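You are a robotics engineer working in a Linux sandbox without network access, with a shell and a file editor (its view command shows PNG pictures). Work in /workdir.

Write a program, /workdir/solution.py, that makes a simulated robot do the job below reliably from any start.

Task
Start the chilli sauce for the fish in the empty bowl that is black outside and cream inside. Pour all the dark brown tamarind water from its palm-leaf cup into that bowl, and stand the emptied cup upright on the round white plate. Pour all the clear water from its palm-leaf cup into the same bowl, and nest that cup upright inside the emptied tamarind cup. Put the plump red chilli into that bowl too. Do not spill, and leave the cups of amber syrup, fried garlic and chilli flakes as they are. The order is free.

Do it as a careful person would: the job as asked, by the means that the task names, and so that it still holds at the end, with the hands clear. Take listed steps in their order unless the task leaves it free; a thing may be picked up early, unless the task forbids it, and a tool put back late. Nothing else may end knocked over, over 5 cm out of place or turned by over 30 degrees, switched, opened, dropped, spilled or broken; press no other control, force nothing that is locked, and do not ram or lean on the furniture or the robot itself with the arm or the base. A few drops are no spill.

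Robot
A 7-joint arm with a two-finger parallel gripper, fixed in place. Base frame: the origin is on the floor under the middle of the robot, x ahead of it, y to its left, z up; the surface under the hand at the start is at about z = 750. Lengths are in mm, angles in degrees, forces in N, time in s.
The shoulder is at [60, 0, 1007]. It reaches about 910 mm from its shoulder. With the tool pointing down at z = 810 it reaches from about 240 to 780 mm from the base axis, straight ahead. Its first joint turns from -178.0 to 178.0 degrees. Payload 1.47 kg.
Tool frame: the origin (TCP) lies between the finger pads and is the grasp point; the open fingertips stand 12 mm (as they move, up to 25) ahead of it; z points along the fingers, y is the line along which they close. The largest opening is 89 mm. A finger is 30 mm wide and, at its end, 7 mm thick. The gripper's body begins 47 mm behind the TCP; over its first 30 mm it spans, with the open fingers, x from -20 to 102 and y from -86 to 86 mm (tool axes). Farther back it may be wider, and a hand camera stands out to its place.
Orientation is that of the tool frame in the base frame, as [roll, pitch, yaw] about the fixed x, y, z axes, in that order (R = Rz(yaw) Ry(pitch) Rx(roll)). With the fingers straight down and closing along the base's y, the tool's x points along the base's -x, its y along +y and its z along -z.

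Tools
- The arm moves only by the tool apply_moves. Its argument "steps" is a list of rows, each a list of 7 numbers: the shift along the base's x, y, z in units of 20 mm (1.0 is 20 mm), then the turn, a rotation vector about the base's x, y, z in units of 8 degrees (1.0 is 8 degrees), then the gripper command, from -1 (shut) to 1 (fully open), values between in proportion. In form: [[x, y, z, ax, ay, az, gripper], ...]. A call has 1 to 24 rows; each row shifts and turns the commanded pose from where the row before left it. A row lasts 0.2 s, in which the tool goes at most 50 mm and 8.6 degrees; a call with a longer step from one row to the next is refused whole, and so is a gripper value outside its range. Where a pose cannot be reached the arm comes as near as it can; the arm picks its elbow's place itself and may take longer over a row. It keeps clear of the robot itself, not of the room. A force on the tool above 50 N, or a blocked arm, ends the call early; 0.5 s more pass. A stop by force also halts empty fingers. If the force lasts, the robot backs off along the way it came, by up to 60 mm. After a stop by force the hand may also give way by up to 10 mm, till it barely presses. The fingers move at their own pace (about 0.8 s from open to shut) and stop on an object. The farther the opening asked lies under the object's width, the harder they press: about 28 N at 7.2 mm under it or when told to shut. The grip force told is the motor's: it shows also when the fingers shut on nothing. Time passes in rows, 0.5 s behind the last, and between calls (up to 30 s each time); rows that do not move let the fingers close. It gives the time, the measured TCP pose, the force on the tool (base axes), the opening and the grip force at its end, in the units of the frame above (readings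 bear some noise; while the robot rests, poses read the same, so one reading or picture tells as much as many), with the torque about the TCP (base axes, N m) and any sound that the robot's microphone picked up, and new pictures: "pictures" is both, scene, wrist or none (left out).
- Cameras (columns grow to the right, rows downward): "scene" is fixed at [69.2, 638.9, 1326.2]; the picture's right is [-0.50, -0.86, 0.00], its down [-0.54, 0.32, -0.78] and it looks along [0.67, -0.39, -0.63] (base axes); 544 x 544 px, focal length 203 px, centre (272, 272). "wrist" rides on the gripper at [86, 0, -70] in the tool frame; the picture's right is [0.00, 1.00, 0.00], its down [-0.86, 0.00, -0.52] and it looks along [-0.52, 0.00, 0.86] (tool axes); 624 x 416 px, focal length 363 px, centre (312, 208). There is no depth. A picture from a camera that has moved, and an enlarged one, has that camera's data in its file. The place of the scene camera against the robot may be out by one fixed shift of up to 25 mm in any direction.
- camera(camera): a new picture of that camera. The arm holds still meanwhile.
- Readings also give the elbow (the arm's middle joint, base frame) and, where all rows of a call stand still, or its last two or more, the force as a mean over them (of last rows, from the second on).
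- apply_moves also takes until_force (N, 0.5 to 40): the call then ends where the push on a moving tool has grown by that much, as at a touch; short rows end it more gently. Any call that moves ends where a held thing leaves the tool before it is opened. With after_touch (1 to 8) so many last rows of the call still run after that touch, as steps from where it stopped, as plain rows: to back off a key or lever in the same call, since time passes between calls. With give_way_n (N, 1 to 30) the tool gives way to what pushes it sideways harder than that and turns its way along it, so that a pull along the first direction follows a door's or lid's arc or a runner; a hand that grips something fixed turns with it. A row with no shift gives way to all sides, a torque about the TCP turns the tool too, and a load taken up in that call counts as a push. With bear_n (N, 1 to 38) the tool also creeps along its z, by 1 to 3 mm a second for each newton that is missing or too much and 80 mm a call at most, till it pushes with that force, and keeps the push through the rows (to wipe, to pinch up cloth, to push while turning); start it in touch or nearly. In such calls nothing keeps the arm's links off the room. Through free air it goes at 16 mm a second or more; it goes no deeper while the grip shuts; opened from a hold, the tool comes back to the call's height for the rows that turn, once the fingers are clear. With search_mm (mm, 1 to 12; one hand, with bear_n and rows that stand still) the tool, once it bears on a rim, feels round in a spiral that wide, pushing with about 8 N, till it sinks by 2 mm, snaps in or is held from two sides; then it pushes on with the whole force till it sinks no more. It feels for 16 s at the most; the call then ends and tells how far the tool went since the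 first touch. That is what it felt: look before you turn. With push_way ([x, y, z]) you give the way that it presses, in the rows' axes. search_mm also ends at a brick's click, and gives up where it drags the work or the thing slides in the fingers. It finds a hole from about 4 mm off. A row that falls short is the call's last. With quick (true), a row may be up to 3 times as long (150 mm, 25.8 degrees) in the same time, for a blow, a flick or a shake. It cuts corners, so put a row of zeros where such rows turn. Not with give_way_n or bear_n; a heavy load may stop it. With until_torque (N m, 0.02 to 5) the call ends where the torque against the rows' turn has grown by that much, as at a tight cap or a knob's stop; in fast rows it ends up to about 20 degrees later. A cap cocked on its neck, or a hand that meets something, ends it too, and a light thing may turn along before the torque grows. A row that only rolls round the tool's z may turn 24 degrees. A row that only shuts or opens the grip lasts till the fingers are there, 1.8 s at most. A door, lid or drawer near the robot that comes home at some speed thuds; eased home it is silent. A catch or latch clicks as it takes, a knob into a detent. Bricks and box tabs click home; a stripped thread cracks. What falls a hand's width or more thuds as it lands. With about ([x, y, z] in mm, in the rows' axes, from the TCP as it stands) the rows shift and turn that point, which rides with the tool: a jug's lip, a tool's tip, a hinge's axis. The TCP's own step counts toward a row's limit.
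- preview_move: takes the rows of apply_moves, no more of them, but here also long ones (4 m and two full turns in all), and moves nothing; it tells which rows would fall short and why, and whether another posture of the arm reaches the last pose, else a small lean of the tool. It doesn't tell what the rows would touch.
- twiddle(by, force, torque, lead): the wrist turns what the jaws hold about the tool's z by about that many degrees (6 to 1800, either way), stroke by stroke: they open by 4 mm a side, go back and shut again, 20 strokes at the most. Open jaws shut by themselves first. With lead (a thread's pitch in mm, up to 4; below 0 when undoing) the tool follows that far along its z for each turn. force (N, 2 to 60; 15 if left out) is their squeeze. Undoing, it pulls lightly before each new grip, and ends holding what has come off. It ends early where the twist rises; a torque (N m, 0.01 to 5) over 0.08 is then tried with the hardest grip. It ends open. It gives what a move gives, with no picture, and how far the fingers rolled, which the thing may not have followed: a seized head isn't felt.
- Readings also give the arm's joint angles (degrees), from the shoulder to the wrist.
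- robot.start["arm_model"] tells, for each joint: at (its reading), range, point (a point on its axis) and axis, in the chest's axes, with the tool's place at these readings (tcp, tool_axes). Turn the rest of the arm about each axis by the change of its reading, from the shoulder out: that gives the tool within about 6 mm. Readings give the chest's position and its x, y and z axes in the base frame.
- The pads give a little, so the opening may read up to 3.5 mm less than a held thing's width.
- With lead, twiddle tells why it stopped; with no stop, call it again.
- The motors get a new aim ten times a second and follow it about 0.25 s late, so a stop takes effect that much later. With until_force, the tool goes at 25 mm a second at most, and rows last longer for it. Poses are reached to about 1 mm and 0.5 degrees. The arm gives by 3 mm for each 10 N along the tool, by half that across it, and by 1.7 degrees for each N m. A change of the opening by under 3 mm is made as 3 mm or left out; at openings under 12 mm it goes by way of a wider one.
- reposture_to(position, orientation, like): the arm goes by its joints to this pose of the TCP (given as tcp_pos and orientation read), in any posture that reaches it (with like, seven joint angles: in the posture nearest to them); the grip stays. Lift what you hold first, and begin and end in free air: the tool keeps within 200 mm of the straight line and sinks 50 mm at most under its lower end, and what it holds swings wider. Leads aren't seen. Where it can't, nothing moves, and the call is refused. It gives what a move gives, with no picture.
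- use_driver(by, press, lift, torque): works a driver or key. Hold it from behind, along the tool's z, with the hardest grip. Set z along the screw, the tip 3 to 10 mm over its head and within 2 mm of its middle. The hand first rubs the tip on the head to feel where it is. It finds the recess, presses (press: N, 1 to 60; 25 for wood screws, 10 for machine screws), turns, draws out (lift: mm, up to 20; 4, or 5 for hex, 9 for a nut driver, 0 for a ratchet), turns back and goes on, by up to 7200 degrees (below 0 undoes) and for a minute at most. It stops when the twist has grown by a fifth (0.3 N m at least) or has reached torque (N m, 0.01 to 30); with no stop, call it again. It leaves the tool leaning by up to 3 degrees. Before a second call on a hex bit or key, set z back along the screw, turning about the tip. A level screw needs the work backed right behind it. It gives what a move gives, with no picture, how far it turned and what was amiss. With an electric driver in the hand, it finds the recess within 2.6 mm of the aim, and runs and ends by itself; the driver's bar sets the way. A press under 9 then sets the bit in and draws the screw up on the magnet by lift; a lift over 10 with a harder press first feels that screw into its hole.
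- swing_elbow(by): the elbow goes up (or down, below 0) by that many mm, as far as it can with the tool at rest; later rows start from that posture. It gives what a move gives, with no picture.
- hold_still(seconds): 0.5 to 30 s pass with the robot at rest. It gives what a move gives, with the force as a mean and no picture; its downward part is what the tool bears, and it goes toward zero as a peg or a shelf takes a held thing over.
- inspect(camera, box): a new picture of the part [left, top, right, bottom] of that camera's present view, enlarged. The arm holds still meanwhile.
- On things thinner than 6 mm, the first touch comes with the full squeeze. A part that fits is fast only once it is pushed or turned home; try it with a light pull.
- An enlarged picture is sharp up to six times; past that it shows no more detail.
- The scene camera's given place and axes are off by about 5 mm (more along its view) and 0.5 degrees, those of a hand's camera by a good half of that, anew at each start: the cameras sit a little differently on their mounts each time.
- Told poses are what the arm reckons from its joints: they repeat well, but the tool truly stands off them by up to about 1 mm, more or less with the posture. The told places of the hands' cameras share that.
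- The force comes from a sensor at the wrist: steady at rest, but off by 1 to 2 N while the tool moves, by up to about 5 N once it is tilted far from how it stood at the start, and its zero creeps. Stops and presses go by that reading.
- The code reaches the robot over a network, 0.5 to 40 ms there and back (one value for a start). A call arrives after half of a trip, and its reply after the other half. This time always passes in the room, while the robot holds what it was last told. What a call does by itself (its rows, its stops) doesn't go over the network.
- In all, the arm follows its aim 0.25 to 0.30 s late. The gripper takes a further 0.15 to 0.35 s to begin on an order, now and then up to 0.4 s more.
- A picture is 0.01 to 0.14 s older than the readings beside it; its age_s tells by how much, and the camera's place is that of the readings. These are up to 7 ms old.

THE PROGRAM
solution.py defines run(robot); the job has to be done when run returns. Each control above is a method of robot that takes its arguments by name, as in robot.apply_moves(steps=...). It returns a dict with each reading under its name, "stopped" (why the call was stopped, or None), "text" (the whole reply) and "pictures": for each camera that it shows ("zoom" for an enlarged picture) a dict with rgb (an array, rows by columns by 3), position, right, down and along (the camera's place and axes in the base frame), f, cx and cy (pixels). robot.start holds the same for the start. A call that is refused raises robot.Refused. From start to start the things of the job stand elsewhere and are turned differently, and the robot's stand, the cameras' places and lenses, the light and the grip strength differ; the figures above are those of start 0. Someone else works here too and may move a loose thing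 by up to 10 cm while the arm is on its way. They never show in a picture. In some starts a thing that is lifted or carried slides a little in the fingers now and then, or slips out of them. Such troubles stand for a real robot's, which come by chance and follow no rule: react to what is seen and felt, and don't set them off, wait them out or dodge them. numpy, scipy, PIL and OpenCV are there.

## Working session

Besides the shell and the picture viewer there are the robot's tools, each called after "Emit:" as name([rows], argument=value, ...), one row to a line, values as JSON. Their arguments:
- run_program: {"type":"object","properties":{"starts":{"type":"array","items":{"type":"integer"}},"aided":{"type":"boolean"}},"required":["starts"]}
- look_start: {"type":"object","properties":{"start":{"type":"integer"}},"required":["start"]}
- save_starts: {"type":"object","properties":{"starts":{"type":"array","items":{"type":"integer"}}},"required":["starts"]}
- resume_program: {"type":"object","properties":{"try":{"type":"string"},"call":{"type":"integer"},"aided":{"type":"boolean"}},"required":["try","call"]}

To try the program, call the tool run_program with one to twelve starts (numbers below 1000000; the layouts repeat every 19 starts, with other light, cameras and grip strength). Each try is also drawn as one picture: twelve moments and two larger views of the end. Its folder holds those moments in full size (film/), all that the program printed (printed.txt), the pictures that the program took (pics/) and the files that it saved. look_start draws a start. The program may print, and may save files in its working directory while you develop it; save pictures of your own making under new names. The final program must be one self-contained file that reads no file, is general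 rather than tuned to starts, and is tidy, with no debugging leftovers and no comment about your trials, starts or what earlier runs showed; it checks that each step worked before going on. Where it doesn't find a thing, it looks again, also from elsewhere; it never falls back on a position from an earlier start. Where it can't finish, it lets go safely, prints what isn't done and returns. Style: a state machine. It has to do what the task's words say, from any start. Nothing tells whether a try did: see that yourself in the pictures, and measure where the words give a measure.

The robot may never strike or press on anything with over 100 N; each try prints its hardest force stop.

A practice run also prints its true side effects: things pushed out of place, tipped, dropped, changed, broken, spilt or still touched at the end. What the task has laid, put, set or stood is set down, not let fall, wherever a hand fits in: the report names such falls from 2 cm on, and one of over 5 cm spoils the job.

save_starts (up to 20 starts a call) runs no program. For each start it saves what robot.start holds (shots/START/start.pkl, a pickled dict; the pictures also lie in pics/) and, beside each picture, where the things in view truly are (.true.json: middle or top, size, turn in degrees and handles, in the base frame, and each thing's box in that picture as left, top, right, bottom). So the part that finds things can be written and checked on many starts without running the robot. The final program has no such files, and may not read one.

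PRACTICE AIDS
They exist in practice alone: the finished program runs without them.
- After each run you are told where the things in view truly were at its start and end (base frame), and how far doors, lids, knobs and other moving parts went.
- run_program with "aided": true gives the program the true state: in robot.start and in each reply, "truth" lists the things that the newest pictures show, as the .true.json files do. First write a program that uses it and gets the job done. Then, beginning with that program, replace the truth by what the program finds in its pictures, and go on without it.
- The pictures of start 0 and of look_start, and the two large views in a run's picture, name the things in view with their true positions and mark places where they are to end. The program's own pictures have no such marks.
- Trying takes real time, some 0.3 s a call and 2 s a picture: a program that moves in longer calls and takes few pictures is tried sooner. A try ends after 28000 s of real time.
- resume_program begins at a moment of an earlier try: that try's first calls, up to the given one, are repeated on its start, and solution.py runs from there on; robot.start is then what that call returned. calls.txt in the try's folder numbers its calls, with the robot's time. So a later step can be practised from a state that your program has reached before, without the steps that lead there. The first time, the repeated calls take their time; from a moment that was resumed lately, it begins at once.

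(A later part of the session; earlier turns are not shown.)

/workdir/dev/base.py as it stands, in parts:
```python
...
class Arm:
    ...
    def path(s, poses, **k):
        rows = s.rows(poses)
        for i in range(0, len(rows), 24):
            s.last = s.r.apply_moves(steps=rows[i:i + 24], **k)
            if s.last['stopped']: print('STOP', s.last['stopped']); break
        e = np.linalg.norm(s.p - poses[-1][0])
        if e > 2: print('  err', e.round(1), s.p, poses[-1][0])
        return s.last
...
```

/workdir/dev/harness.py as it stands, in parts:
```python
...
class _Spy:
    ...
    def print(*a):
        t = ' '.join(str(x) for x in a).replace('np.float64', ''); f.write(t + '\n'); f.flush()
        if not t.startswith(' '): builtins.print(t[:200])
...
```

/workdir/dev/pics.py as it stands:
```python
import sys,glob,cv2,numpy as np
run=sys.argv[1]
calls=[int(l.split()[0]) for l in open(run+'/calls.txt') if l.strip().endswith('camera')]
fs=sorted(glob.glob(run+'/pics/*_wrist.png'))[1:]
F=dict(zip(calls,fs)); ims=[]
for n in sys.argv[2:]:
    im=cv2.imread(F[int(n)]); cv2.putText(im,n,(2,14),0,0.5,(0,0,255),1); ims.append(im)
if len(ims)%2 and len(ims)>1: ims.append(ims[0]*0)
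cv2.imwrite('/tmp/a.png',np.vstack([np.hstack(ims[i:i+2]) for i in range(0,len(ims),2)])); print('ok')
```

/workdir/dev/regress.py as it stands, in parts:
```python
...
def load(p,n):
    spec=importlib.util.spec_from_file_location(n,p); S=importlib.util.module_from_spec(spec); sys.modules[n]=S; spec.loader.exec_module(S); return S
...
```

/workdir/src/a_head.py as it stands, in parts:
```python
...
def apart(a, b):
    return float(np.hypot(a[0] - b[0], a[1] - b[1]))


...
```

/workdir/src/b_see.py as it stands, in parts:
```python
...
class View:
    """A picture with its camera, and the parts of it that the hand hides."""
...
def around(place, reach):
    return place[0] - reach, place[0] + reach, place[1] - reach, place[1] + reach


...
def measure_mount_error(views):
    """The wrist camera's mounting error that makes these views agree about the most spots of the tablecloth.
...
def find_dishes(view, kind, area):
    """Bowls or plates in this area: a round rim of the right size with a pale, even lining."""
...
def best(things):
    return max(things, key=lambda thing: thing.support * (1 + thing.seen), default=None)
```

Emit:
run_program(starts=[6000,6001,6002,6003,6004,6005,6006,6007,6008,6009])

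```text
start 6000: the program ran to its end; ended at 235 s after 139 calls; force stops 0; side effects: none; picture: runs/082_start6000/film.png
truly, at the start (base frame, mm): tamarind cup middle [633.0, 312.0, 772.0], turned -104.0 degrees; cereal bowl middle [479.0, 3.0, 784.0], turned 106.0 degrees; side plate middle [311.0, 399.0, 760.0], turned 117.0 degrees; water cup middle [496.0, 272.0, 774.0], turned -84.0 degrees; plump red chilli middle [314.0, -289.0, 759.0], turned -107.0 degrees; cap middle [637.0, 571.0, 1034.0], turned -90.0 degrees; garlic cup middle [626.0, 420.0, 770.0], turned 28.0 degrees; fish sauce bottle middle [637.0, 571.0, 895.0], turned -90.0 degrees
truly, at the end (base frame, mm): tamarind cup middle [310.0, 401.0, 778.0], turned -31.0 degrees; cereal bowl middle [479.0, 3.0, 784.0], turned 106.0 degrees; side plate middle [311.0, 399.0, 760.0], turned 117.0 degrees; water cup middle [310.0, 401.0, 786.0], turned -31.0 degrees; plump red chilli middle [482.0, 0.0, 771.0], turned 3.0 degrees; palm syrup cup middle [662.0, 4.0, 770.0], turned -110.0 degrees; cap middle [637.0, 571.0, 1034.0], turned -90.0 degrees

start 6001: the program ran to its end; ended at 373 s after 234 calls; force stops 0; side effects: none; picture: runs/082_start6001/film.png
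truly, at the start (base frame, mm): tamarind cup middle [459.0, 210.0, 772.0], turned -173.0 degrees; cereal bowl middle [449.0, 13.0, 784.0], turned 94.0 degrees; side plate middle [492.0, 531.0, 760.0], turned 98.0 degrees; water cup middle [608.0, 141.0, 774.0], turned -175.0 degrees; plump red chilli middle [554.0, -182.0, 759.0], turned -130.0 degrees
truly, at the end (base frame, mm): tamarind cup middle [486.0, 525.0, 778.0], turned -40.0 degrees; cereal bowl middle [449.0, 13.0, 784.0], turned 94.0 degrees; side plate middle [492.0, 531.0, 760.0], turned 98.0 degrees; water cup middle [486.0, 525.0, 786.0], turned -40.0 degrees; plump red chilli middle [446.0, 12.0, 771.0], turned -179.0 degrees; cap middle [687.0, 521.0, 1034.0], turned -90.0 degrees; garlic cup middle [675.0, 370.0, 770.0], turned 28.0 degrees; palm syrup cup middle [712.0, -46.0, 770.0], turned -110.0 degrees

start 6002: the program ran to its end; ended at 334 s after 209 calls; force stops 0; side effects: none; picture: runs/082_start6002/film.png
truly, at the start (base frame, mm): tamarind cup middle [575.0, 254.0, 772.0], turned -170.0 degrees; cereal bowl middle [441.0, -83.0, 784.0], turned 102.0 degrees; side plate middle [396.0, 482.0, 760.0], turned -112.0 degrees; water cup middle [621.0, 146.0, 774.0], turned 172.0 degrees; plump red chilli middle [278.0, -183.0, 759.0], turned -49.0 degrees; palm syrup cup middle [662.0, -46.0, 770.0], turned -110.0 degrees
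truly, at the end (base frame, mm): tamarind cup middle [396.0, 482.0, 778.0], turned -30.0 degrees; cereal bowl middle [441.0, -83.0, 784.0], turned 102.0 degrees; side plate middle [396.0, 482.0, 760.0], turned -112.0 degrees; water cup middle [396.0, 482.0, 786.0], turned -30.0 degrees; plump red chilli middle [444.0, -84.0, 771.0], turned -5.0 degrees; cap middle [637.0, 521.0, 1034.0], turned -90.0 degrees; garlic cup middle [626.0, 370.0, 770.0], turned 28.0 degrees; palm syrup cup middle [662.0, -46.0, 770.0], turned -110.0 degrees; small banana leaf middle [772.0, 255.0, 771.0], its own corners [[715.0, 347.0, 775.0], [714.0, 170.0, 774.0], [828.0, 165.0, 770.0], [838.0, 341.0, 770.0]], 100% lying open

start 6003: the program ran to its end; ended at 232 s after 140 calls; force stops 0; side effects: none; picture: runs/082_start6003/film.png
truly, at the start (base frame, mm): tamarind cup middle [501.0, 391.0, 772.0], turned 87.0 degrees; cereal bowl middle [366.0, 140.0, 784.0], turned -21.0 degrees; side plate middle [317.0, 390.0, 760.0], turned -117.0 degrees; water cup middle [593.0, 201.0, 774.0], turned -35.0 degrees; plump red chilli middle [393.0, -260.0, 759.0], turned -113.0 degrees; palm syrup cup middle [662.0, 54.0, 770.0], turned -110.0 degrees
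truly, at the end (base frame, mm): tamarind cup middle [314.0, 388.0, 778.0], turned 148.0 degrees; cereal bowl middle [366.0, 140.0, 784.0], turned -21.0 degrees; side plate middle [317.0, 390.0, 760.0], turned -117.0 degrees; water cup middle [314.0, 388.0, 786.0], turned 147.0 degrees; plump red chilli middle [368.0, 138.0, 772.0], turned 30.0 degrees; palm syrup cup middle [662.0, 54.0, 770.0], turned -110.0 degrees

start 6004: the program ran to its end; ended at 233 s after 139 calls; force stops 0; side effects: none; picture: runs/082_start6004/film.png
truly, at the start (base frame, mm): tamarind cup middle [606.0, 247.0, 772.0], turned -175.0 degrees; cereal bowl middle [331.0, 125.0, 784.0], turned 173.0 degrees; side plate middle [304.0, 355.0, 760.0], turned 108.0 degrees; water cup middle [625.0, 127.0, 774.0], turned -103.0 degrees; plump red chilli middle [558.0, -192.0, 759.0], turned -154.0 degrees
truly, at the end (base frame, mm): tamarind cup middle [305.0, 356.0, 778.0], turned -34.0 degrees; cereal bowl middle [328.0, 125.0, 784.0], turned 173.0 degrees; side plate middle [304.0, 355.0, 760.0], turned 108.0 degrees; water cup middle [305.0, 356.0, 786.0], turned -34.0 degrees; plump red chilli middle [326.0, 122.0, 772.0], turned -156.0 degrees; garlic cup middle [626.0, 370.0, 770.0], turned 28.0 degrees; palm syrup cup middle [662.0, -46.0, 770.0], turned -110.0 degrees; small banana leaf middle [772.0, 255.0, 771.0], its own corners [[715.0, 347.0, 775.0], [714.0, 170.0, 774.0], [828.0, 165.0, 770.0], [838.0, 341.0, 770.0]], 100% lying open

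start 6005: the program ran to its end; ended at 278 s after 177 calls; force stops 0; side effects: none; picture: runs/082_start6005/film.png
truly, at the start (base frame, mm): tamarind cup middle [620.0, 214.0, 772.0], turned 5.0 degrees; cereal bowl middle [321.0, -62.0, 784.0], turned -139.0 degrees; side plate middle [405.0, 219.0, 760.0], turned 116.0 degrees; water cup middle [542.0, 16.0, 774.0], turned 175.0 degrees; plump red chilli middle [592.0, -196.0, 759.0], turned -4.0 degrees; palm syrup cup middle [662.0, -46.0, 770.0], turned -110.0 degrees
truly, at the end (base frame, mm): tamarind cup middle [402.0, 219.0, 778.0], turned 123.0 degrees; cereal bowl middle [321.0, -62.0, 784.0], turned -139.0 degrees; side plate middle [405.0, 219.0, 760.0], turned 116.0 degrees; water cup middle [402.0, 219.0, 786.0], turned 124.0 degrees; plump red chilli middle [324.0, -65.0, 772.0], turned -5.0 degrees; garlic cup middle [626.0, 370.0, 770.0], turned 28.0 degrees; palm syrup cup middle [662.0, -46.0, 770.0], turned -110.0 degrees; small banana leaf middle [772.0, 255.0, 771.0], its own corners [[715.0, 347.0, 775.0], [714.0, 170.0, 774.0], [828.0, 165.0, 770.0], [838.0, 341.0, 770.0]], 100% lying open

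start 6006: the program ran to its end; ended at 240 s after 143 calls; force stops 0; side effects: none; picture: runs/082_start6006/film.png
truly, at the start (base frame, mm): tamarind cup middle [573.0, 274.0, 772.0], turned 153.0 degrees; cereal bowl middle [327.0, 159.0, 784.0], turned 151.0 degrees; side plate middle [309.0, 516.0, 760.0], turned 42.0 degrees; water cup middle [522.0, 136.0, 774.0], turned -27.0 degrees; plump red chilli middle [558.0, -259.0, 759.0], turned -98.0 degrees
truly, at the end (base frame, mm): tamarind cup middle [309.0, 518.0, 778.0], turned -25.0 degrees; cereal bowl middle [327.0, 159.0, 784.0], turned 151.0 degrees; side plate middle [309.0, 516.0, 760.0], turned 42.0 degrees; water cup middle [308.0, 518.0, 786.0], turned -24.0 degrees; plump red chilli middle [330.0, 159.0, 771.0], turned 35.0 degrees; palm syrup cup middle [662.0, 4.0, 770.0], turned -110.0 degrees; cap middle [637.0, 571.0, 1034.0], turned -90.0 degrees

start 6007: the program ran to its end; ended at 241 s after 140 calls; force stops 0; side effects: none; picture: runs/082_start6007/film.png
truly, at the start (base frame, mm): tamarind cup middle [633.0, 312.0, 772.0], turned -104.0 degrees; cereal bowl middle [421.0, 3.0, 784.0], turned -6.0 degrees; side plate middle [335.0, 519.0, 760.0], turned -149.0 degrees; water cup middle [501.0, 268.0, 774.0], turned 2.0 degrees; plump red chilli middle [326.0, -169.0, 759.0], turned 68.0 degrees
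truly, at the end (base frame, mm): tamarind cup middle [334.0, 521.0, 778.0], turned -26.0 degrees; cereal bowl middle [418.0, 4.0, 784.0], turned -5.0 degrees; side plate middle [335.0, 519.0, 760.0], turned -149.0 degrees; water cup middle [333.0, 521.0, 786.0], turned -27.0 degrees; plump red chilli middle [415.0, 5.0, 772.0], turned 175.0 degrees; palm syrup cup middle [662.0, 4.0, 770.0], turned -110.0 degrees; cap middle [637.0, 571.0, 1034.0], turned -90.0 degrees

start 6008: the program ran to its end; ended at 283 s after 174 calls; force stops 0; side effects: none; picture: runs/082_start6008/film.png
truly, at the start (base frame, mm): tamarind cup middle [581.0, 262.0, 772.0], turned -65.0 degrees; cereal bowl middle [333.0, 56.0, 784.0], turned -70.0 degrees; side plate middle [391.0, 520.0, 760.0], turned 52.0 degrees; water cup middle [607.0, 150.0, 774.0], turned 6.0 degrees; plump red chilli middle [543.0, 34.0, 759.0], turned -108.0 degrees
truly, at the end (base frame, mm): tamarind cup middle [394.0, 520.0, 778.0], turned -31.0 degrees; cereal bowl middle [330.0, 57.0, 784.0], turned -68.0 degrees; side plate middle [391.0, 520.0, 760.0], turned 52.0 degrees; water cup middle [393.0, 520.0, 786.0], turned -32.0 degrees; plump red chilli middle [327.0, 56.0, 771.0], turned -177.0 degrees; palm syrup cup middle [662.0, 4.0, 770.0], turned -110.0 degrees; cap middle [637.0, 571.0, 1034.0], turned -90.0 degrees

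start 6009: the program ran to its end; ended at 296 s after 182 calls; force stops 0; side effects: none; picture: runs/082_start6009/film.png
truly, at the start (base frame, mm): tamarind cup middle [621.0, 347.0, 772.0], turned -72.0 degrees; cereal bowl middle [424.0, 76.0, 784.0], turned -5.0 degrees; side plate middle [383.0, 495.0, 760.0], turned -116.0 degrees; water cup middle [615.0, 221.0, 774.0], turned -169.0 degrees; plump red chilli middle [278.0, 29.0, 759.0], turned 169.0 degrees
truly, at the end (base frame, mm): tamarind cup middle [385.0, 501.0, 778.0], turned -30.0 degrees; cereal bowl middle [424.0, 76.0, 784.0], turned -5.0 degrees; side plate middle [383.0, 495.0, 760.0], turned -116.0 degrees; water cup middle [384.0, 501.0, 786.0], turned -30.0 degrees; plump red chilli middle [421.0, 76.0, 771.0], turned -172.0 degrees; palm syrup cup middle [662.0, 54.0, 770.0], turned -110.0 degrees
```

```bash
cd /workdir && for d in runs/082_*; do echo "== $d"; cat $d/printed.txt | tail -8; done; python3 dev/ends.py runs/082_*; cat dev/ends.py
```

```text
== runs/082_start6000
== runs/082_start6001
== runs/082_start6002
== runs/082_start6003
== runs/082_start6004
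== runs/082_start6005
== runs/082_start6006
== runs/082_start6007
== runs/082_start6008
== runs/082_start6009
ok
import sys,glob,cv2,json,numpy as np
tiles=[]
for run in sys.argv[1:]:
    fs=sorted(glob.glob(run+'/pics/*_wrist.png'))[-2:]
    row=[]
    for f in fs:
        im=cv2.imread(f)[60:330,162:462]; im=cv2.resize(im,(210,189),interpolation=cv2.INTER_AREA); row.append(im)
    t=np.hstack(row); cv2.putText(t,run.split('start')[1],(2,14),0,0.55,(0,255,255),2); tiles.append(t)
while len(tiles)%3: tiles.append(tiles[0]*0)
cv2.imwrite('/tmp/e.png',np.vstack([np.hstack(tiles[i:i+3]) for i in range(0,len(tiles),3)])); print('ok')
```

View /tmp/e.png

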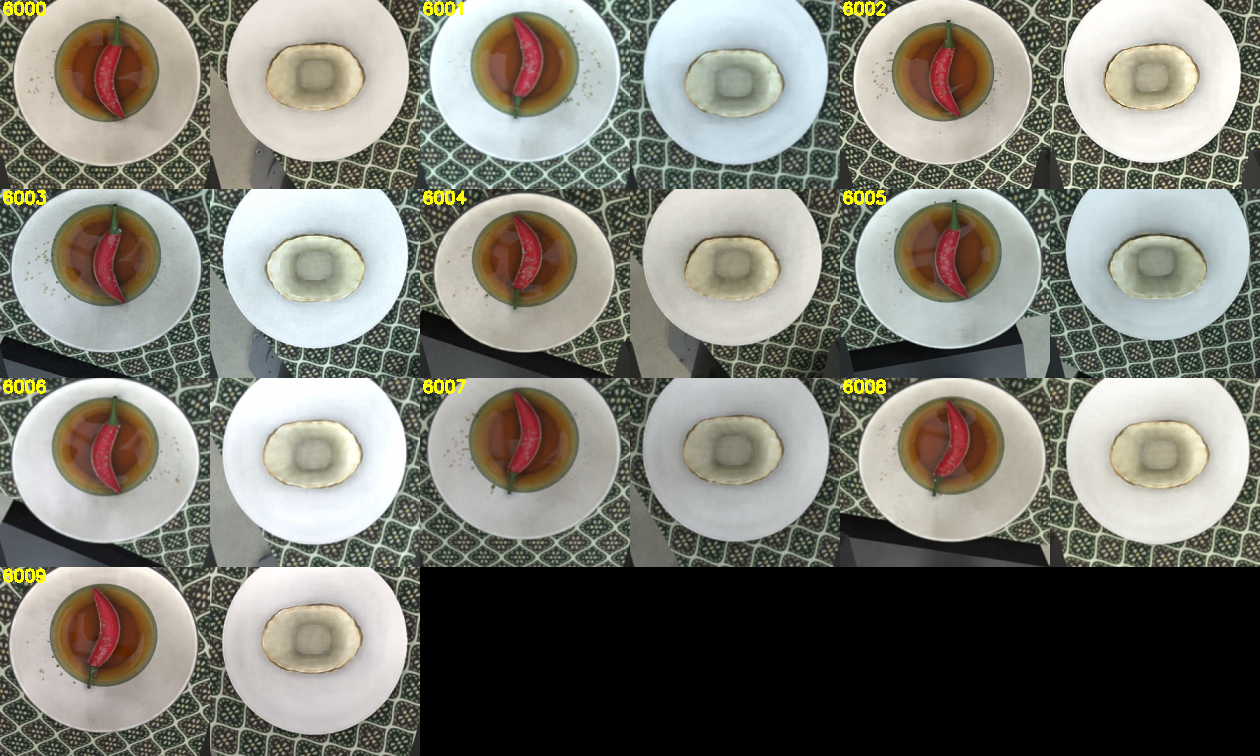

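```bash
cd /workdir && sed -n 1,400p src/d_job.py
```

```text
# ---------------------------------------------------------------- the job

CUPS = ("tamarind", "water")
CLEAR = 842.0                                   # whatever travels keeps its underside above this
SURVEY = [np.array([490.0, y, TABLE]) for y in (150.0, 470.0, -170.0)]
SHADING = 165.0                                 # from this near, the hand's shadow takes the glare off a thing
POURS = ((80.0, 1.5), (90.0, 4.0))              # tilt and seconds; the second only if something is left
GOALS = {
    "chilli placed": "the chilli is not in the bowl",
    "tamarind empty": "the tamarind water is not all in the bowl",
    "tamarind placed": "the tamarind cup does not stand on the plate",
    "water empty": "the clear water is not all in the bowl",
    "water placed": "the water cup is not nested in the tamarind cup",
    "water upright": "the water cup was not seen to come to rest upright",
}
MOST_PICKS = 10                                 # of any one thing


class Job:
    """The state machine. Each state is a method that checks its own work and returns the next state."""

    def __init__(self, robot):
        self.arm = Arm(robot)
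        self.things = {}                        # the latest sight of each thing
        self.done = set()
        self.tries = Counter()
        self.item = None                        # what is being handled
        self.flip = 0.0                         # 180 when the held cup's high end is at the heading
        self.grip_width = OPEN                  # the opening when the held cup was gripped
        self.roll = 0.0                         # how far it has rolled since
        self.gripped = None                     # a picture of it just after that, and its rim's points then
        self.view = None                        # the latest picture

    def run(self):
        state = self.survey
        while state is not None:
            try:
                state = state()
            except (Setback, ValueError, cv2.error) as setback:     # the last two: a picture that fits nothing
                print(f"{state.__name__}: {setback}")
                state = self.recover(state, setback)
        for goal, lack in GOALS.items():
            if goal not in self.done:
                print(f"Not done: {lack}.")

    def recover(self, failed, setback):
        """Back off into free air and choose the state to go on with."""
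        arm = self.arm
        self.tries[failed.__name__, self.item] += 1
        again = self.tries[failed.__name__, self.item] < 3
        if isinstance(setback, Dropped):
            self.things[self.item] = Thing(self.item, arm.pose.at_height(TABLE).at)
            if self.item in CUPS and f"{self.item} poured" not in self.done:
                print(f"The {self.item} cup was full when it fell; some may have been spilt.")
        try:
            self.back_off()
        except Setback as trouble:
            print(f"back_off: {trouble}")
        if failed == self.retire:
            return self.retire if again else None
        if failed == self.survey:
            return self.survey if again else self.retire
        if failed == self.raise_elbow:
            return self.pick
        if not arm.holding:
            return self.check if failed != self.check or again else self.retire
        if again and failed != self.pick:
            return failed
        return self.park if failed != self.park else self.retire

    # ------------------------------------------------------------ states

    def survey(self):
        """Photograph the table from above, calibrate the camera on the cloth and note where things are."""
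        arm = self.arm
        views = [arm.look()]
        arm.grip(OPEN)
        for place in SURVEY:
            (arm.reposture if place is SURVEY[0] else arm.move)(self.overlook(place))
            views.append(arm.look())
        arm.mount_error = measure_mount_error(views)
        seen = [thing for view in views[1:] for thing in (
            find_cups(view, WORK_AREA) + find_dishes(view, "bowl", WORK_AREA) + find_dishes(view, "plate", WORK_AREA)
            + find_chillies(view, WORK_AREA) + find_bottles(view))]
        for kind in {thing.kind for thing in seen}:
            self.things[kind] = best([thing for thing in seen if thing.kind == kind])
        return self.choose

    def choose(self):
        """Take up the next part of the job that is still open."""
        self.item = self.next_item()
        self.tries[self.item] += 1
        if self.item is None:
            return self.check
        return self.raise_elbow if self.arm.elbow_aside else self.pick

    def raise_elbow(self):
        """The elbow wanders aside as the arm works; bring it back, high over the table, before a joint runs out."""
        self.travel(self.overlook(SURVEY[0]))
        self.arm.reposture(self.overlook(SURVEY[0]))
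        return self.pick

    def pick(self):
        """Find the item, grip it from above and lift it."""
        arm, kind = self.arm, self.item
        opening, slack = (52.0, 8.0) if kind == "chilli" else (OPEN, 4.0)
        arm.grip(opening)
        thing, grasp, height = self.search(kind, 230.0), None, 55.0
        for _ in range(8):
            grasp = self.plan_grasp(thing, opening, near=grasp)
            self.travel(grasp.shifted(UP * height))
            nearer = self.spot(kind, self.look(), thing.at) if height > 40 else self.sight_again(thing, slack)
            if nearer and height < 40:
                break
            height = 36.0 if nearer and apart(nearer.at, thing.at) < 8 else 55.0
            thing = nearer or self.search(kind, 260.0)
        else:
            raise Setback(f"the {kind} does not stay in one place")
        if arm.lower(grasp, step=4.0) and arm.pose.at[2] > grasp.at[2] + 4:
            raise Setback("the fingers met something on the way down")
        if not arm.close_on(GRIP_WIDTH[kind], gently=kind == "chilli"):
            raise Setback(f"the fingers did not close on the {kind}")
        self.flip = 0.0 if abs(wrap(thing.yaw - grasp.yaw)) < 90 else 180.0
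        self.grip_width, self.roll = arm.opening, 0.0
        across = heading(grasp.yaw + 90)
        arm.take_up(Pose(thing.at + across * ((arm.pose.at - thing.at) @ across), grasp.yaw))
        self.gripped = self.portrait()
        del self.things[kind]
        arm.move(arm.pose.at_height(CLEAR), speed=70.0)
        if kind == "chilli":
            return self.lay_chilli
        if f"{kind} poured" not in self.done:
            return self.pour
        return self.stand if kind == "tamarind" else self.nest

    def lay_chilli(self):
        """Lower the chilli into the bowl until it touches, and let go."""
        arm = self.arm

        def stages(bowl):
            over = self.first_reachable(Pose(bowl.at + UP * (CLEAR - TABLE), arm.outward(bowl.at, twist), pitch)
                                        for pitch in (0, -6, -12) for twist in (0, 30, -30))
            return over.shifted(UP * 15), over.shifted(UP * -12)

        self.approach("bowl", stages)
        arm.lower(arm.pose.at_height(TABLE + 8), force=2.5)
        arm.let_go(40.0)
        arm.move(arm.pose.at_height(CLEAR + 40))
        self.inspect_bowl()
        return self.choose

    def pour(self):
        """Tip the cup over its end, with the lip above the middle of the bowl, until it is empty."""
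        arm, kind = self.arm, self.item

        def stages(bowl):
            level = self.plan_pour(bowl)(0.0)
            return level.shifted(heading(level.yaw) * 30 + UP * 15), level

        tipped = self.plan_pour(self.approach("bowl", stages))
        for tilt, seconds in POURS:
            arm.follow(lambda share: tipped(tilt * share), speed=60.0, spin=11.0)
            arm.wait(seconds)
            arm.follow(lambda share: tipped(tilt * (1 - share)), speed=120.0, spin=25.0)
            self.level_cup()
            if not holds_liquid(arm.look(), self.held_rim, arm.pose):
                self.done.add(f"{kind} empty")
                break
        self.done.add(f"{kind} poured")
        return self.stand if kind == "tamarind" else self.park

    def stand(self):
        """Stand the emptied tamarind cup on the flat middle of the plate."""
        arm = self.arm

        def stages(plate):
            seat = self.first_reachable(Pose(arm.handier(plate.at, 25.0), arm.outward(plate.at, twist))
                                        for twist in (90, -90, 60, -60, 30, -30, 0))
            return seat.at_height(PLATE_FLOOR + 60), seat.at_height(PLATE_FLOOR + 25)

        self.approach("plate", stages)
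        self.touch_down(PLATE_FLOOR)
        self.release(PLATE_FLOOR)
        self.inspect_plate()
        return self.choose

    def park(self):
        """Set the held thing down on bare cloth near the plate, to be picked up afresh."""
        arm = self.arm
        goal = self.things["plate"].at if "plate" in self.things else arm.pose.at

        def room(place):
            return min([85.0] + [apart(place, thing.at) - OBSTACLES[kind][0]
                                 for kind, thing in self.things.items() if kind in OBSTACLES])

        def merit(place):
            return room(place) - 0.1 * apart(place, goal)

        places = [np.array([x, y, TABLE]) for x in range(330, 581, 25) for y in range(-200, 451, 25)]
        places = [place for place in places if room(place) > 65]
        while places:
            place = max(places, key=merit)
            view = self.look_at(place, 300.0)
            free = [spot for spot in places if apart(spot, place) < 80 and is_bare(view, spot, 65.0)]
            if free:
                place = max(free, key=merit)
                self.travel(self.first_reachable(Pose(place + UP * 25, arm.outward(place, twist))
                                                 for twist in (0, 45, -45, 90, -90)))
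                self.level_cup()
                self.touch_down(TABLE)
                self.release(TABLE)
                return self.choose
            places = [spot for spot in places if apart(spot, place) > 80]
        raise Setback("there is no free place on the table")

    def nest(self):
        """Seat the emptied water cup in the tamarind cup, pointing the same way.

        A cup that is let go askew or above its seat may jump, so one that has slid or does not seat is gripped anew.
        """
        def stages(lower):
            seat = self.first_reachable(Pose(lower.at, lower.yaw + self.flip + more) for more in (0, 180))
            return seat.at_height(NEST_FLOOR + 75), seat.at_height(NEST_FLOOR + 45)

        if "tamarind placed" not in self.done:
            return self.park
        may_regrip = self.tries["water"] < MOST_PICKS
        self.approach("tamarind", stages)
        if may_regrip and not self.looks_as_in(self.gripped, grain=1, least=0.4):
            return self.park
        self.centre_lower_cup()
        if may_regrip and not self.looks_as_in(self.gripped, grain=1):
            return self.park
        seated = self.touch_down(NEST_FLOOR) < 1.5 and self.looks_as_in(self.gripped, grain=1)
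        if may_regrip and not seated:
            return self.park
        self.note("water upright", self.release(NEST_FLOOR))
        self.inspect_plate()
        return self.choose

    def check(self):
        """Look at the bowl and the plate; whatever is not as it should be is taken up again."""
        self.inspect_bowl()
        self.inspect_plate()
        return self.choose if self.next_item() else self.retire

    def retire(self):
        """Let go of anything still held, as low as it goes, and take the hand up out of the way."""
        arm = self.arm
        if arm.holding:
            arm.lower(arm.pose.at_height(TABLE - 5))
            arm.let_go(arm.opening + 20)
        self.back_off()
        self.look_from(SURVEY[0], 450.0)
        return None

    # ------------------------------------------------------------ handling

    def next_item(self):
        for item in ("chilli",) + CUPS:
            waiting = item == "water" and "water poured" in self.done and "tamarind placed" not in self.done
            if f"{item} placed" not in self.done and not waiting and self.tries[item] < MOST_PICKS:
                return item
        return None

    def approach(self, kind, stages):
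        """Carry the load through stages(vessel), making sure at each that the vessel stays put; returns it.

        Glare may hide the vessel at the first stage, which is let pass once a search has found it unmoved.
        """
        vessel, unmoved = self.things.get(kind) or self.search(kind, 250.0), False
        for _ in range(4):
            sight = vessel
            for stage, slack in enumerate((8.0, 4.0) if SHAPES[kind].round else (4.0, 4.0)):
                self.level_cup()
                self.travel(stages(vessel)[stage])
                sight = self.sight_again(sight, slack) or (sight if unmoved and stage == 0 else None)
                if sight is None:
                    break
            else:
                self.level_cup()
                return vessel
            before, vessel = vessel, self.search(kind, 250.0)
            unmoved = apart(before.at, vessel.at) < 4.0
        raise Setback(f"the {kind} does not stay in one place")

    def level_cup(self):
        """Allow for a held cup having rolled between the fingers, which narrows their opening."""
        arm = self.arm
        if self.item not in CUPS:
            return
        size = float(np.degrees(np.arccos(min(arm.opening / self.grip_width, 1.0))))
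        if abs(size - abs(self.roll)) < 10:
            return
        pose = arm.pose
        guesses = []
        for roll in (size, -size):
            rolled = replace(pose, roll=pose.roll + roll - self.roll)
            guesses.append(rolled.shifted(pose.points(UP * 30) - rolled.points(UP * 30)))
        first = fits_better(arm.look(), *map(self.held_points, guesses))
        self.roll = size if first else -size
        arm.take_up(guesses[0 if first else 1])
        arm.move(pose, speed=60.0, spin=20.0)

    def centre_lower_cup(self):
        """Sway the held cup just above its seat, less each time, which nudges the lower cup into line."""
        arm = self.arm
        over = arm.pose.at_height(NEST_FLOOR + 3.8)
        ways = np.array([(1, 0, 0), (-1, 0, 0), (0, 0, 0), (0, 0.8, 0), (0, -0.8, 0), (0, 0, 0)])
        if not arm.lower(over.shifted(UP * 5)):
            arm.feel([over] + [replace(over, at=over.points(size * way)) for size in (5, 3.5, 2) for way in ways], 4.0)

    def touch_down(self, floor):
        """Lower the held thing until it rests, trying again after an early touch; tells its height over the floor."""
        for _ in range(3):
            self.arm.lower(self.arm.pose.at_height(floor - 4), force=2.5, step=1.0)
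            height = self.arm.pose.at[2] - floor
            if height < 0.8:
                break
        if height > 22:
            raise Setback("something is in the way of the load")
        return height

    def release(self, floor):
        """Let go of the thing that stands on this floor and lift the hand off; tells whether it kept still."""
        arm = self.arm
        self.things[self.item] = Thing(self.item, arm.pose.at_height(floor).at, arm.pose.yaw + self.flip)
        standing = self.portrait()
        arm.let_go(arm.opening + 20)
        kept_still = self.looks_as_in(standing, grain=3)
        arm.move(arm.pose.shifted(UP * 60), speed=120.0)
        arm.grip(OPEN)
        return kept_still

    def back_off(self):
        """Go straight up out of whatever is near, and hold the hand or its load level."""
        arm = self.arm
        if not arm.holding and arm.reading["grasp_force"] > 1.0:
            arm.let_go(min(arm.opening + 20, OPEN))
        pose = arm.pose
        arm.move(pose.shifted(UP * max(10.0, CLEAR - self.underside(pose))), speed=80.0)
        if arm.holding:
            arm.move(Pose(arm.pose.at, pose.yaw), speed=80.0, spin=20.0)

    # ------------------------------------------------------------ looking

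    def look(self):
        """A picture with the held thing masked out."""
        self.view = self.arm.look()
        if self.arm.holding:
            self.view.hide(self.held_points(self.arm.pose), margin=6)
        return self.view

    def look_at(self, place, distance):
        self.look_from(place, distance)
        return self.look()

    @property
    def held_rim(self):
        if self.item == "chilli":
            return np.array([(x, y, 9.0) for x in (-55, 55) for y in (-22, 22)])
        return SHAPES[self.item].rim @ turn(self.flip).T

    def held_points(self, pose):
        return pose.points(np.vstack([self.held_rim, self.held_rim * (0.45, 0.55, 0.0)]))

    def portrait(self):
        """A picture of the held thing, and points round its inside."""
        return self.arm.look(), self.arm.pose.points(self.held_rim * (0.95, 0.9, 1.0))

    def looks_as_in(self, portrait, grain, least=0.3):
        """Whether the thing between the fingers still looks as in this portrait."""
        before, points = portrait
        return likeness(before, self.arm.look(), points, grain) > least

    def spot(self, kind, view, near):
        """The thing of this kind in this view, near a place or anywhere; None if it does not show."""
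        area = WORK_AREA if near is None else around(near, 130.0)
        if kind == "chilli":
            found = find_chillies(view, area)
        elif kind not in CUPS:
            found = find_dishes(view, kind, area)
        elif f"{kind} poured" not in self.done:
            found = [cup for cup in find_cups(view, area)
                     if cup.kind == kind and (kind == "tamarind" or not self.is_other_cup(cup))]
        else:
            found = [cup for foot in (PLATE_FLOOR, TABLE)
                     for cup in find_emptied_cups(view, kind, foot, area, self.things.get(kind))
                     if (foot > TABLE) == self.is_at("plate", cup.at, 80.0) and not self.is_other_cup(cup)]
        if found:
            self.things[kind] = best(found)
        return best(found)

    def is_at(self, kind, place, reach):
        return kind in self.things and apart(place, self.things[kind].at) < reach

    def is_other_cup(self, cup):
        """The two cups look much alike when empty, so their last places tell them apart."""
        if cup.kind == "water":
            return self.is_at("tamarind", cup.at, 30.0)
```

```bash
cd /workdir && ls runs/082_start6001; head -c 1500 runs/082_start6001/calls.txt; echo; for d in runs/082_*; do echo $d $(wc -l < $d/calls.txt) $(grep -ci -E "left the|thud|slip|lost" $d/calls.txt); done
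```

```text
calls.txt
film
film.png
pics
printed.txt
solution.py
1 0.0 s camera
2 0.8 s apply_moves
3 3.9 s reposture_to
4 3.9 s camera
5 6.8 s apply_moves
6 6.8 s camera
7 11.4 s apply_moves
8 11.4 s camera
9 23.9 s apply_moves
10 26.4 s apply_moves
11 26.5 s camera
12 29.7 s apply_moves
13 31.0 s apply_moves
14 31.1 s camera
15 32.4 s apply_moves
16 32.4 s camera
17 34.9 s apply_moves
18 36.2 s apply_moves
19 37.5 s apply_moves
20 38.8 s apply_moves
21 39.9 s apply_moves
22 40.0 s camera
23 42.5 s apply_moves
24 45.9 s apply_moves
25 45.9 s camera
26 47.5 s apply_moves
27 47.5 s camera
28 52.6 s apply_moves
29 53.6 s apply_moves
30 54.7 s apply_moves
31 56.5 s apply_moves
32 58.0 s apply_moves
33 58.1 s camera
34 59.7 s apply_moves
35 61.9 s apply_moves
36 61.9 s camera
37 65.0 s apply_moves
38 66.5 s apply_moves
39 66.6 s camera
40 68.3 s apply_moves
41 68.3 s camera
42 70.5 s apply_moves
43 71.9 s apply_moves
44 73.2 s apply_moves
45 73.2 s camera
46 75.8 s apply_moves
47 79.6 s apply_moves
48 79.6 s camera
49 81.2 s apply_moves
50 81.2 s camera
51 86.2 s apply_moves
52 91.2 s apply_moves
53 93.2 s hold_still
54 97.8 s apply_moves
55 97.8 s camera
56 102.4 s apply_moves
57 106.9 s apply_moves
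58 108.3 s apply_moves
59 108.3 s camera
60 109.9 s apply_moves
61 109.9 s camera
62 115.4 s apply_moves
63 115.4 s camera
64 116.6 s apply_moves
65 117.7 s apply_moves
66 117.7 s camera
67 119.5 s apply_moves
68 120.7 s apply_moves
69 124.4 s apply_moves
70 124.5 s camera
71 125.4 s apply_moves
72 128.3 s apply_moves
73 128.4 s camera
74 130.8 s 
runs/082_start6000 139 0
runs/082_start6001 234 0
runs/082_start6002 209 0
runs/082_start6003 140 0
runs/082_start6004 139 0
runs/082_start6005 177 0
runs/082_start6006 143 0
runs/082_start6007 140 0
runs/082_start6008 174 0
runs/082_start6009 182 0
```

View /workdir/runs/082_start6001/film.png

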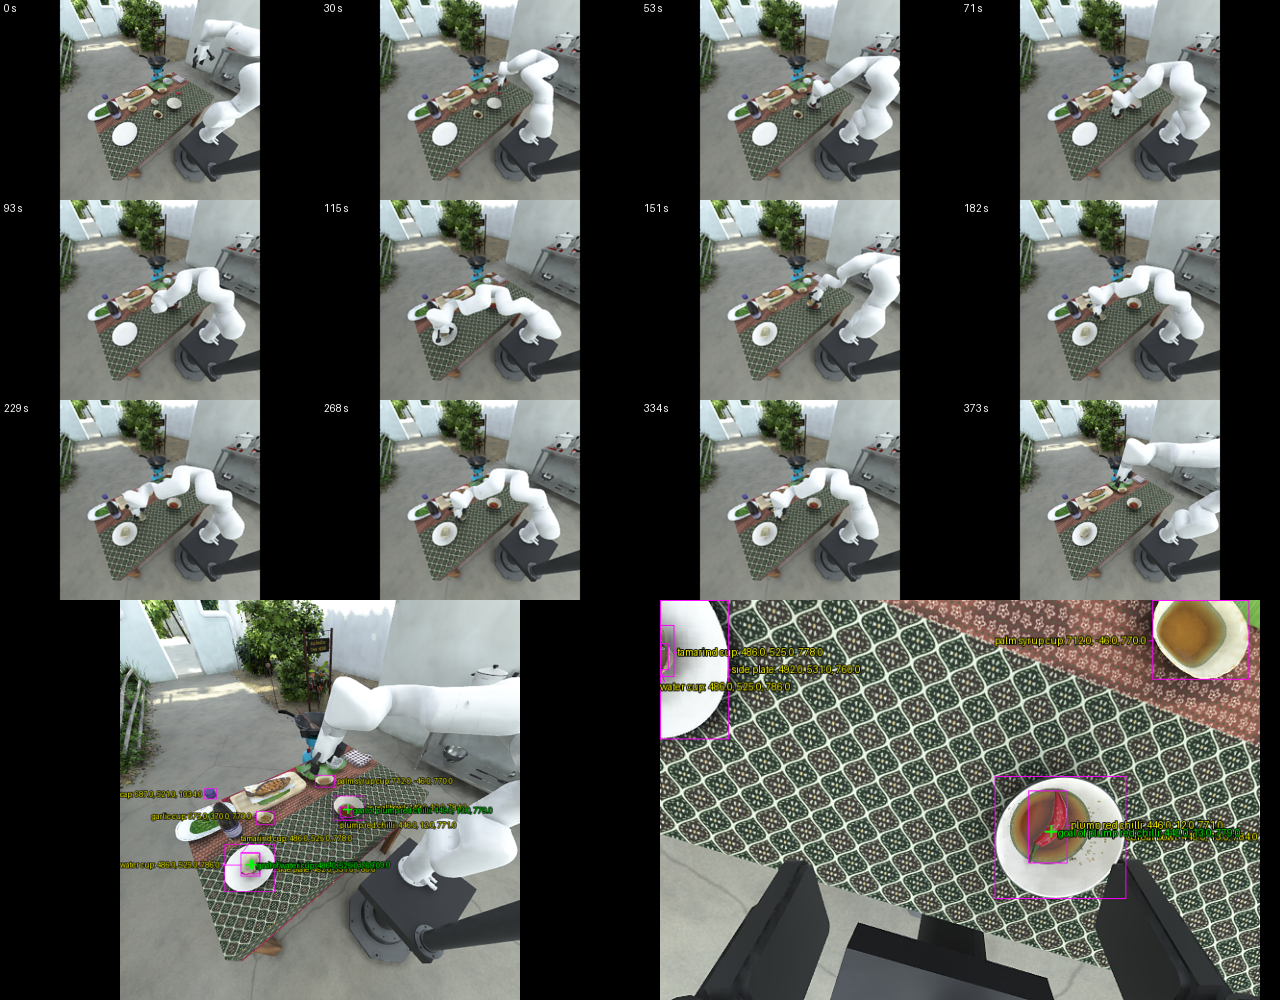

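```bash
cd /workdir && sed -n 1,60p dev/stress.py; ls runs/082_start6004/pics | head -40; cat runs/082_start6004/pics/$(ls runs/082_start6004/pics | grep json | sed -n 5p); grep -n "class View" -A60 src/b_see.py | head -120
```

```text
"""replay a logged try with its own solution.py, note the perception calls, redo them with the present source under other light"""
import sys,glob,json,pickle,copy,re,os,types,time
import numpy as np,cv2
cv2.setNumThreads(1)
from multiprocessing import Pool
def module(src,n):
    m=types.ModuleType(n); sys.modules[n]=m; exec(compile(src,n,'exec'),m.__dict__); return m
def loadpic(base):
    d=json.load(open(base+'.json')); d['rgb']=np.ascontiguousarray(cv2.imread(base+'.png')[:,:,::-1]); return d
FN=('measure_mount_error','find_cups','find_dishes','find_chillies','find_bottles','find_emptied_cups','refit','holds_liquid','gap_share','likeness','is_bare','chilli_shows_in','fits_better')
def record(run):
    cache='/tmp/rec_'+os.path.basename(run)+'.pkl'
    if os.path.exists(cache): return pickle.load(open(cache,'rb'))
    src=open(run+'/solution.py').read(); inject='_cnt' in src
    O=module(src.split('# ---- development harness')[0],'O')
    L=pickle.load(open(run+'/log.pkl','rb')); fs=sorted(glob.glob(run+'/pics/*_wrist.png'))[1:]
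    class R:
        class Refused(Exception): pass
        start=pickle.load(open('shots/%s/start.pkl'%run.split('start')[1],'rb')); n=0; k=0
        def __getattr__(s,name):
            def f(**kw):
                if R.n>=len(L) or L[R.n]['name']!=name: raise KeyboardInterrupt
                r=dict(L[R.n]['reply']); R.n+=1
                if name=='camera': p=loadpic(fs[R.k][:-4]); p['file']=fs[R.k]; r['pictures']={'wrist':p}; R.k+=1
                return r
            return f
    vi=O.View.__init__
    def init(s,p,e): vi(s,p,e); s.file=p['file']; s.err=np.array(e)
    O.View.__init__=init
    rm=O.View.remount
    def remount(s,e): rm(s,e); s.err=np.array(e)
    O.View.remount=remount
    calls=[]; depth=[0]; cnt=[0]
    def pack(a):
        if isinstance(a,O.View): return ('V',a.file,a.err.copy(),np.packbits(a.hidden))
        if isinstance(a,O.Thing): return ('T',a.kind,a.at,a.yaw,a.support,a.seen)
        if isinstance(a,O.Pose): return ('P',a.at,a.yaw,a.pitch,a.roll)
        if isinstance(a,list): return ('L',[pack(x) for x in a])
        if isinstance(a,np.ndarray) and a.size>1e5: return ('I',)
        return ('X',a)
    def wrap(name):
        fn=getattr(O,name)
        def w(*a):
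            if depth[0]==0: calls.append((name,R.n,L[R.n-1]['state'],L[R.n-1]['item'],[pack(x) for x in a]))
            depth[0]+=1
            try: r=fn(*a)
            finally: depth[0]-=1
            if name=='likeness' and inject and a[3]==1:
                cnt[0]+=1
                if cnt[0]==3: return -1.0
            return r
        setattr(O,name,w)
    for n in FN: wrap(n)
    try: O.run(R())
    except KeyboardInterrupt: pass
    print(run,'replayed',R.n,'of',len(L),flush=True)
    pickle.dump(calls,open(cache,'wb')); return calls
N=module(''.join(open('/workdir/src/%s.py'%f).read() for f in ('a_head','b_see','c_arm','d_job')),'N')
def light(run):
    v=N.View(loadpic(sorted(glob.glob(run+'/pics/*_wrist.png'))[2][:-4]),np.zeros(6)); v.hidden[265:]=1
000_scene.json
000_scene.png
000_wrist.json
000_wrist.png
001_wrist.json
001_wrist.png
004_wrist.json
004_wrist.png
007_wrist.json
007_wrist.png
009_wrist.json
009_wrist.png
013_wrist.json
013_wrist.png
017_wrist.json
017_wrist.png
019_wrist.json
019_wrist.png
026_wrist.json
026_wrist.png
030_wrist.json
030_wrist.png
033_wrist.json
033_wrist.png
040_wrist.json
040_wrist.png
044_wrist.json
044_wrist.png
048_wrist.json
048_wrist.png
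050_wrist.json
050_wrist.png
055_wrist.json
055_wrist.png
059_wrist.json
059_wrist.png
061_wrist.json
061_wrist.png
068_wrist.json
068_wrist.png
{"position": [491.4, 471.3, 1269.5], "right": [0.0035, -1.0, -0.0003], "down": [-1.0, -0.0035, 0.0076], "along": [-0.0076, 0.0003, -1.0], "f": 362.9, "cx": 312.0, "cy": 208.0, "age_s": 0.041}3:class View:
4-    """A picture with its camera, and the parts of it that the hand hides."""
5-
6-    def __init__(self, picture, mount_error):
7-        self.rgb = cv2.GaussianBlur(picture["rgb"].astype(np.float32), (0, 0), 0.7)
8-        self.told_eye = np.array(picture["position"], float)
9-        self.told_axes = np.array([picture[k] for k in ("right", "down", "along")], float)
10-        self.f = picture["f"]
11-        self.centre = np.array([picture["cx"], picture["cy"]]) - 0.5
12-        self.hidden = np.zeros(self.rgb.shape[:2], np.uint8)
13-        self.remount(mount_error)
14-
15-    def remount(self, error):
16-        """Allow for the camera sitting off on its mount: a shift and a turn, both in its own axes."""
17-        self.eye = self.told_eye + error[:3] @ self.told_axes
18-        self.axes = Rotation.from_rotvec(error[3:], degrees=True).as_matrix() @ self.told_axes
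19-
20-    def depth(self, points):
21-        return np.maximum((points - self.eye) @ self.axes[2], 1.0)
22-
23-    def project(self, points):
24-        return (points - self.eye) @ self.axes[:2].T * (self.f / self.depth(points))[..., None] + self.centre
25-
26-    def on_level(self, uv, z):
27-        rays = np.c_[(uv - self.centre) / self.f, np.ones(len(uv))] @ self.axes
28-        return self.eye + rays * ((z - self.eye[2]) / rays[:, 2:])
29-
30-    def silhouette(self, points):
31-        hull = cv2.convexHull(self.project(points).round().astype(np.int32))
32-        return cv2.fillConvexPoly(np.zeros_like(self.hidden), hull, 1)
33-
34-    def hide(self, points, margin=3):
35-        self.hidden |= cv2.dilate(self.silhouette(points), disc(2 * margin))
36-
37-    def pixels(self, image, uv):
38-        """The image at these pixel places; NaN where they are hidden or outside the picture."""
39-        uv = np.ascontiguousarray(uv, np.float32)
40-        grid = uv.reshape(len(uv), -1, 2)
41-        values = cv2.remap(image, grid, None, cv2.INTER_LINEAR)
42-        unseen = cv2.remap(self.hidden, grid, None, cv2.INTER_NEAREST, borderValue=1)
43-        values[unseen > 0] = np.nan
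44-        return values.reshape(uv.shape[:-1] + image.shape[2:])
45-
46-    def colours(self, points):
47-        values = self.pixels(self.rgb, self.project(points))
48-        return values[np.isfinite(values[..., 0])]
49-
50-    def plan(self, image, z, area, step):
51-        """The image as seen from straight above in the plane at height z, and the place of each cell."""
52-        x, y = np.meshgrid(np.arange(area[0], area[1], step), np.arange(area[2], area[3], step), indexing="ij")
53-        places = np.stack([x, y, np.full_like(x, z)], -1)
54-        return self.pixels(image, self.project(places)), places
55-
56-    def paleness(self):
57-        """High on the cream and white things, low on the cloth."""
58-        pale = self.rgb[..., :2].min(-1)
59-        return pale / max(float(np.percentile(pale, 97)), 1.0)
60-
61-    def yellowness(self):
62-        """High on palm leaf, low on white china and on the cloth."""
63-        smooth = cv2.GaussianBlur(self.rgb, (0, 0), 0.8)
```

```bash
cd /workdir && cat > /tmp/bowltrack.py <<'E'
import sys,glob,json,cv2,numpy as np
sys.path.insert(0,'/workdir'); import solution as S
def lp(f):
    d=json.load(open(f[:-4]+'.json')); d['rgb']=np.ascontiguousarray(cv2.imread(f)[:,:,::-1]); return d
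for run,b in (('6004',(331,125)),('6007',(421,3)),('6008',(333,56)),('6009',(424,76))):
    fs=sorted(glob.glob(f'runs/082_start{run}/pics/*_wrist.png'))
    vs=[S.View(lp(f),np.zeros(6)) for f in fs[1:5]]
    e=S.measure_mount_error(vs)
    out=[]
    for f in fs[2:]:
        v=S.View(lp(f),e)
        if S.apart(v.eye,np.array([*b,0.]))>330: continue
        try: t=S.best(S.find_dishes(v,'bowl',S.around(np.array([*b,S.TABLE]),130.)))
        except Exception as x: t=None
        if t: out.append(f"{f[-13:-10]}:({t.at[0]-b[0]:.1f},{t.at[1]-b[1]:.1f})")
    print(run,' '.join(out))
E
python3 /tmp/bowltrack.py; python3 dev/pics.py runs/082_start6004 26 30 33 40 2>&1 | tail -2; sed -n 20,36p runs/082_start6004/calls.txt
```

```text
6004 004:(-0.8,0.4) 040:(-3.7,-0.3) 161:(-3.8,-0.1)
6007 041:(-4.7,2.0) 164:(-4.7,1.9)
6008 004:(-0.2,-0.2) 033:(-1.1,0.1) 041:(-4.0,0.7) 200:(-3.8,0.4)
6009 005:(-0.4,0.9) 041:(-0.7,1.2) 209:(-0.6,1.1)
                  ~^^^^^^^^
KeyError: 26
20 39.5 s apply_moves
21 40.6 s apply_moves
22 40.6 s camera
23 43.2 s apply_moves
24 48.1 s apply_moves
25 48.1 s camera
26 49.7 s apply_moves
27 49.7 s camera
28 54.7 s apply_moves
29 56.1 s apply_moves
30 57.5 s apply_moves
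31 59.2 s apply_moves
32 60.8 s apply_moves
33 60.8 s camera
34 62.4 s apply_moves
35 64.7 s apply_moves
36 64.7 s camera
```

```bash
cd /workdir && ls runs/082_start6008/pics | grep png | sed -n 8,16p; sed -n 22,40p runs/082_start6008/calls.txt; python3 - <<'E'
import cv2,glob,numpy as np
fs=sorted(glob.glob('/workdir/runs/082_start6008/pics/*_wrist.png'))
fs=[f for f in fs if 28<=int(f[-13:-10])<=42]
print(fs)
ims=[cv2.putText(cv2.imread(f),f[-13:-10],(5,20),0,0.7,(0,255,255),2) for f in fs]
while len(ims)%2: ims.append(ims[0]*0)
cv2.imwrite('/tmp/a.png',np.vstack([np.hstack(ims[i:i+2]) for i in range(0,len(ims),2)]))
E
```

```text
017_wrist.png
019_wrist.png
027_wrist.png
031_wrist.png
033_wrist.png
041_wrist.png
044_wrist.png
048_wrist.png
050_wrist.png
22 41.9 s camera
23 44.5 s apply_moves
24 47.9 s apply_moves
25 47.9 s camera
26 49.5 s apply_moves
27 49.5 s camera
28 54.0 s apply_moves
29 55.5 s apply_moves
30 56.6 s apply_moves
31 58.2 s apply_moves
32 59.7 s apply_moves
33 59.8 s camera
34 61.2 s apply_moves
35 63.6 s apply_moves
36 63.6 s camera
37 68.3 s apply_moves
38 69.6 s apply_moves
39 69.7 s camera
40 72.0 s apply_moves
['/workdir/runs/082_start6008/pics/031_wrist.png', '/workdir/runs/082_start6008/pics/033_wrist.png', '/workdir/runs/082_start6008/pics/041_wrist.png']
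```

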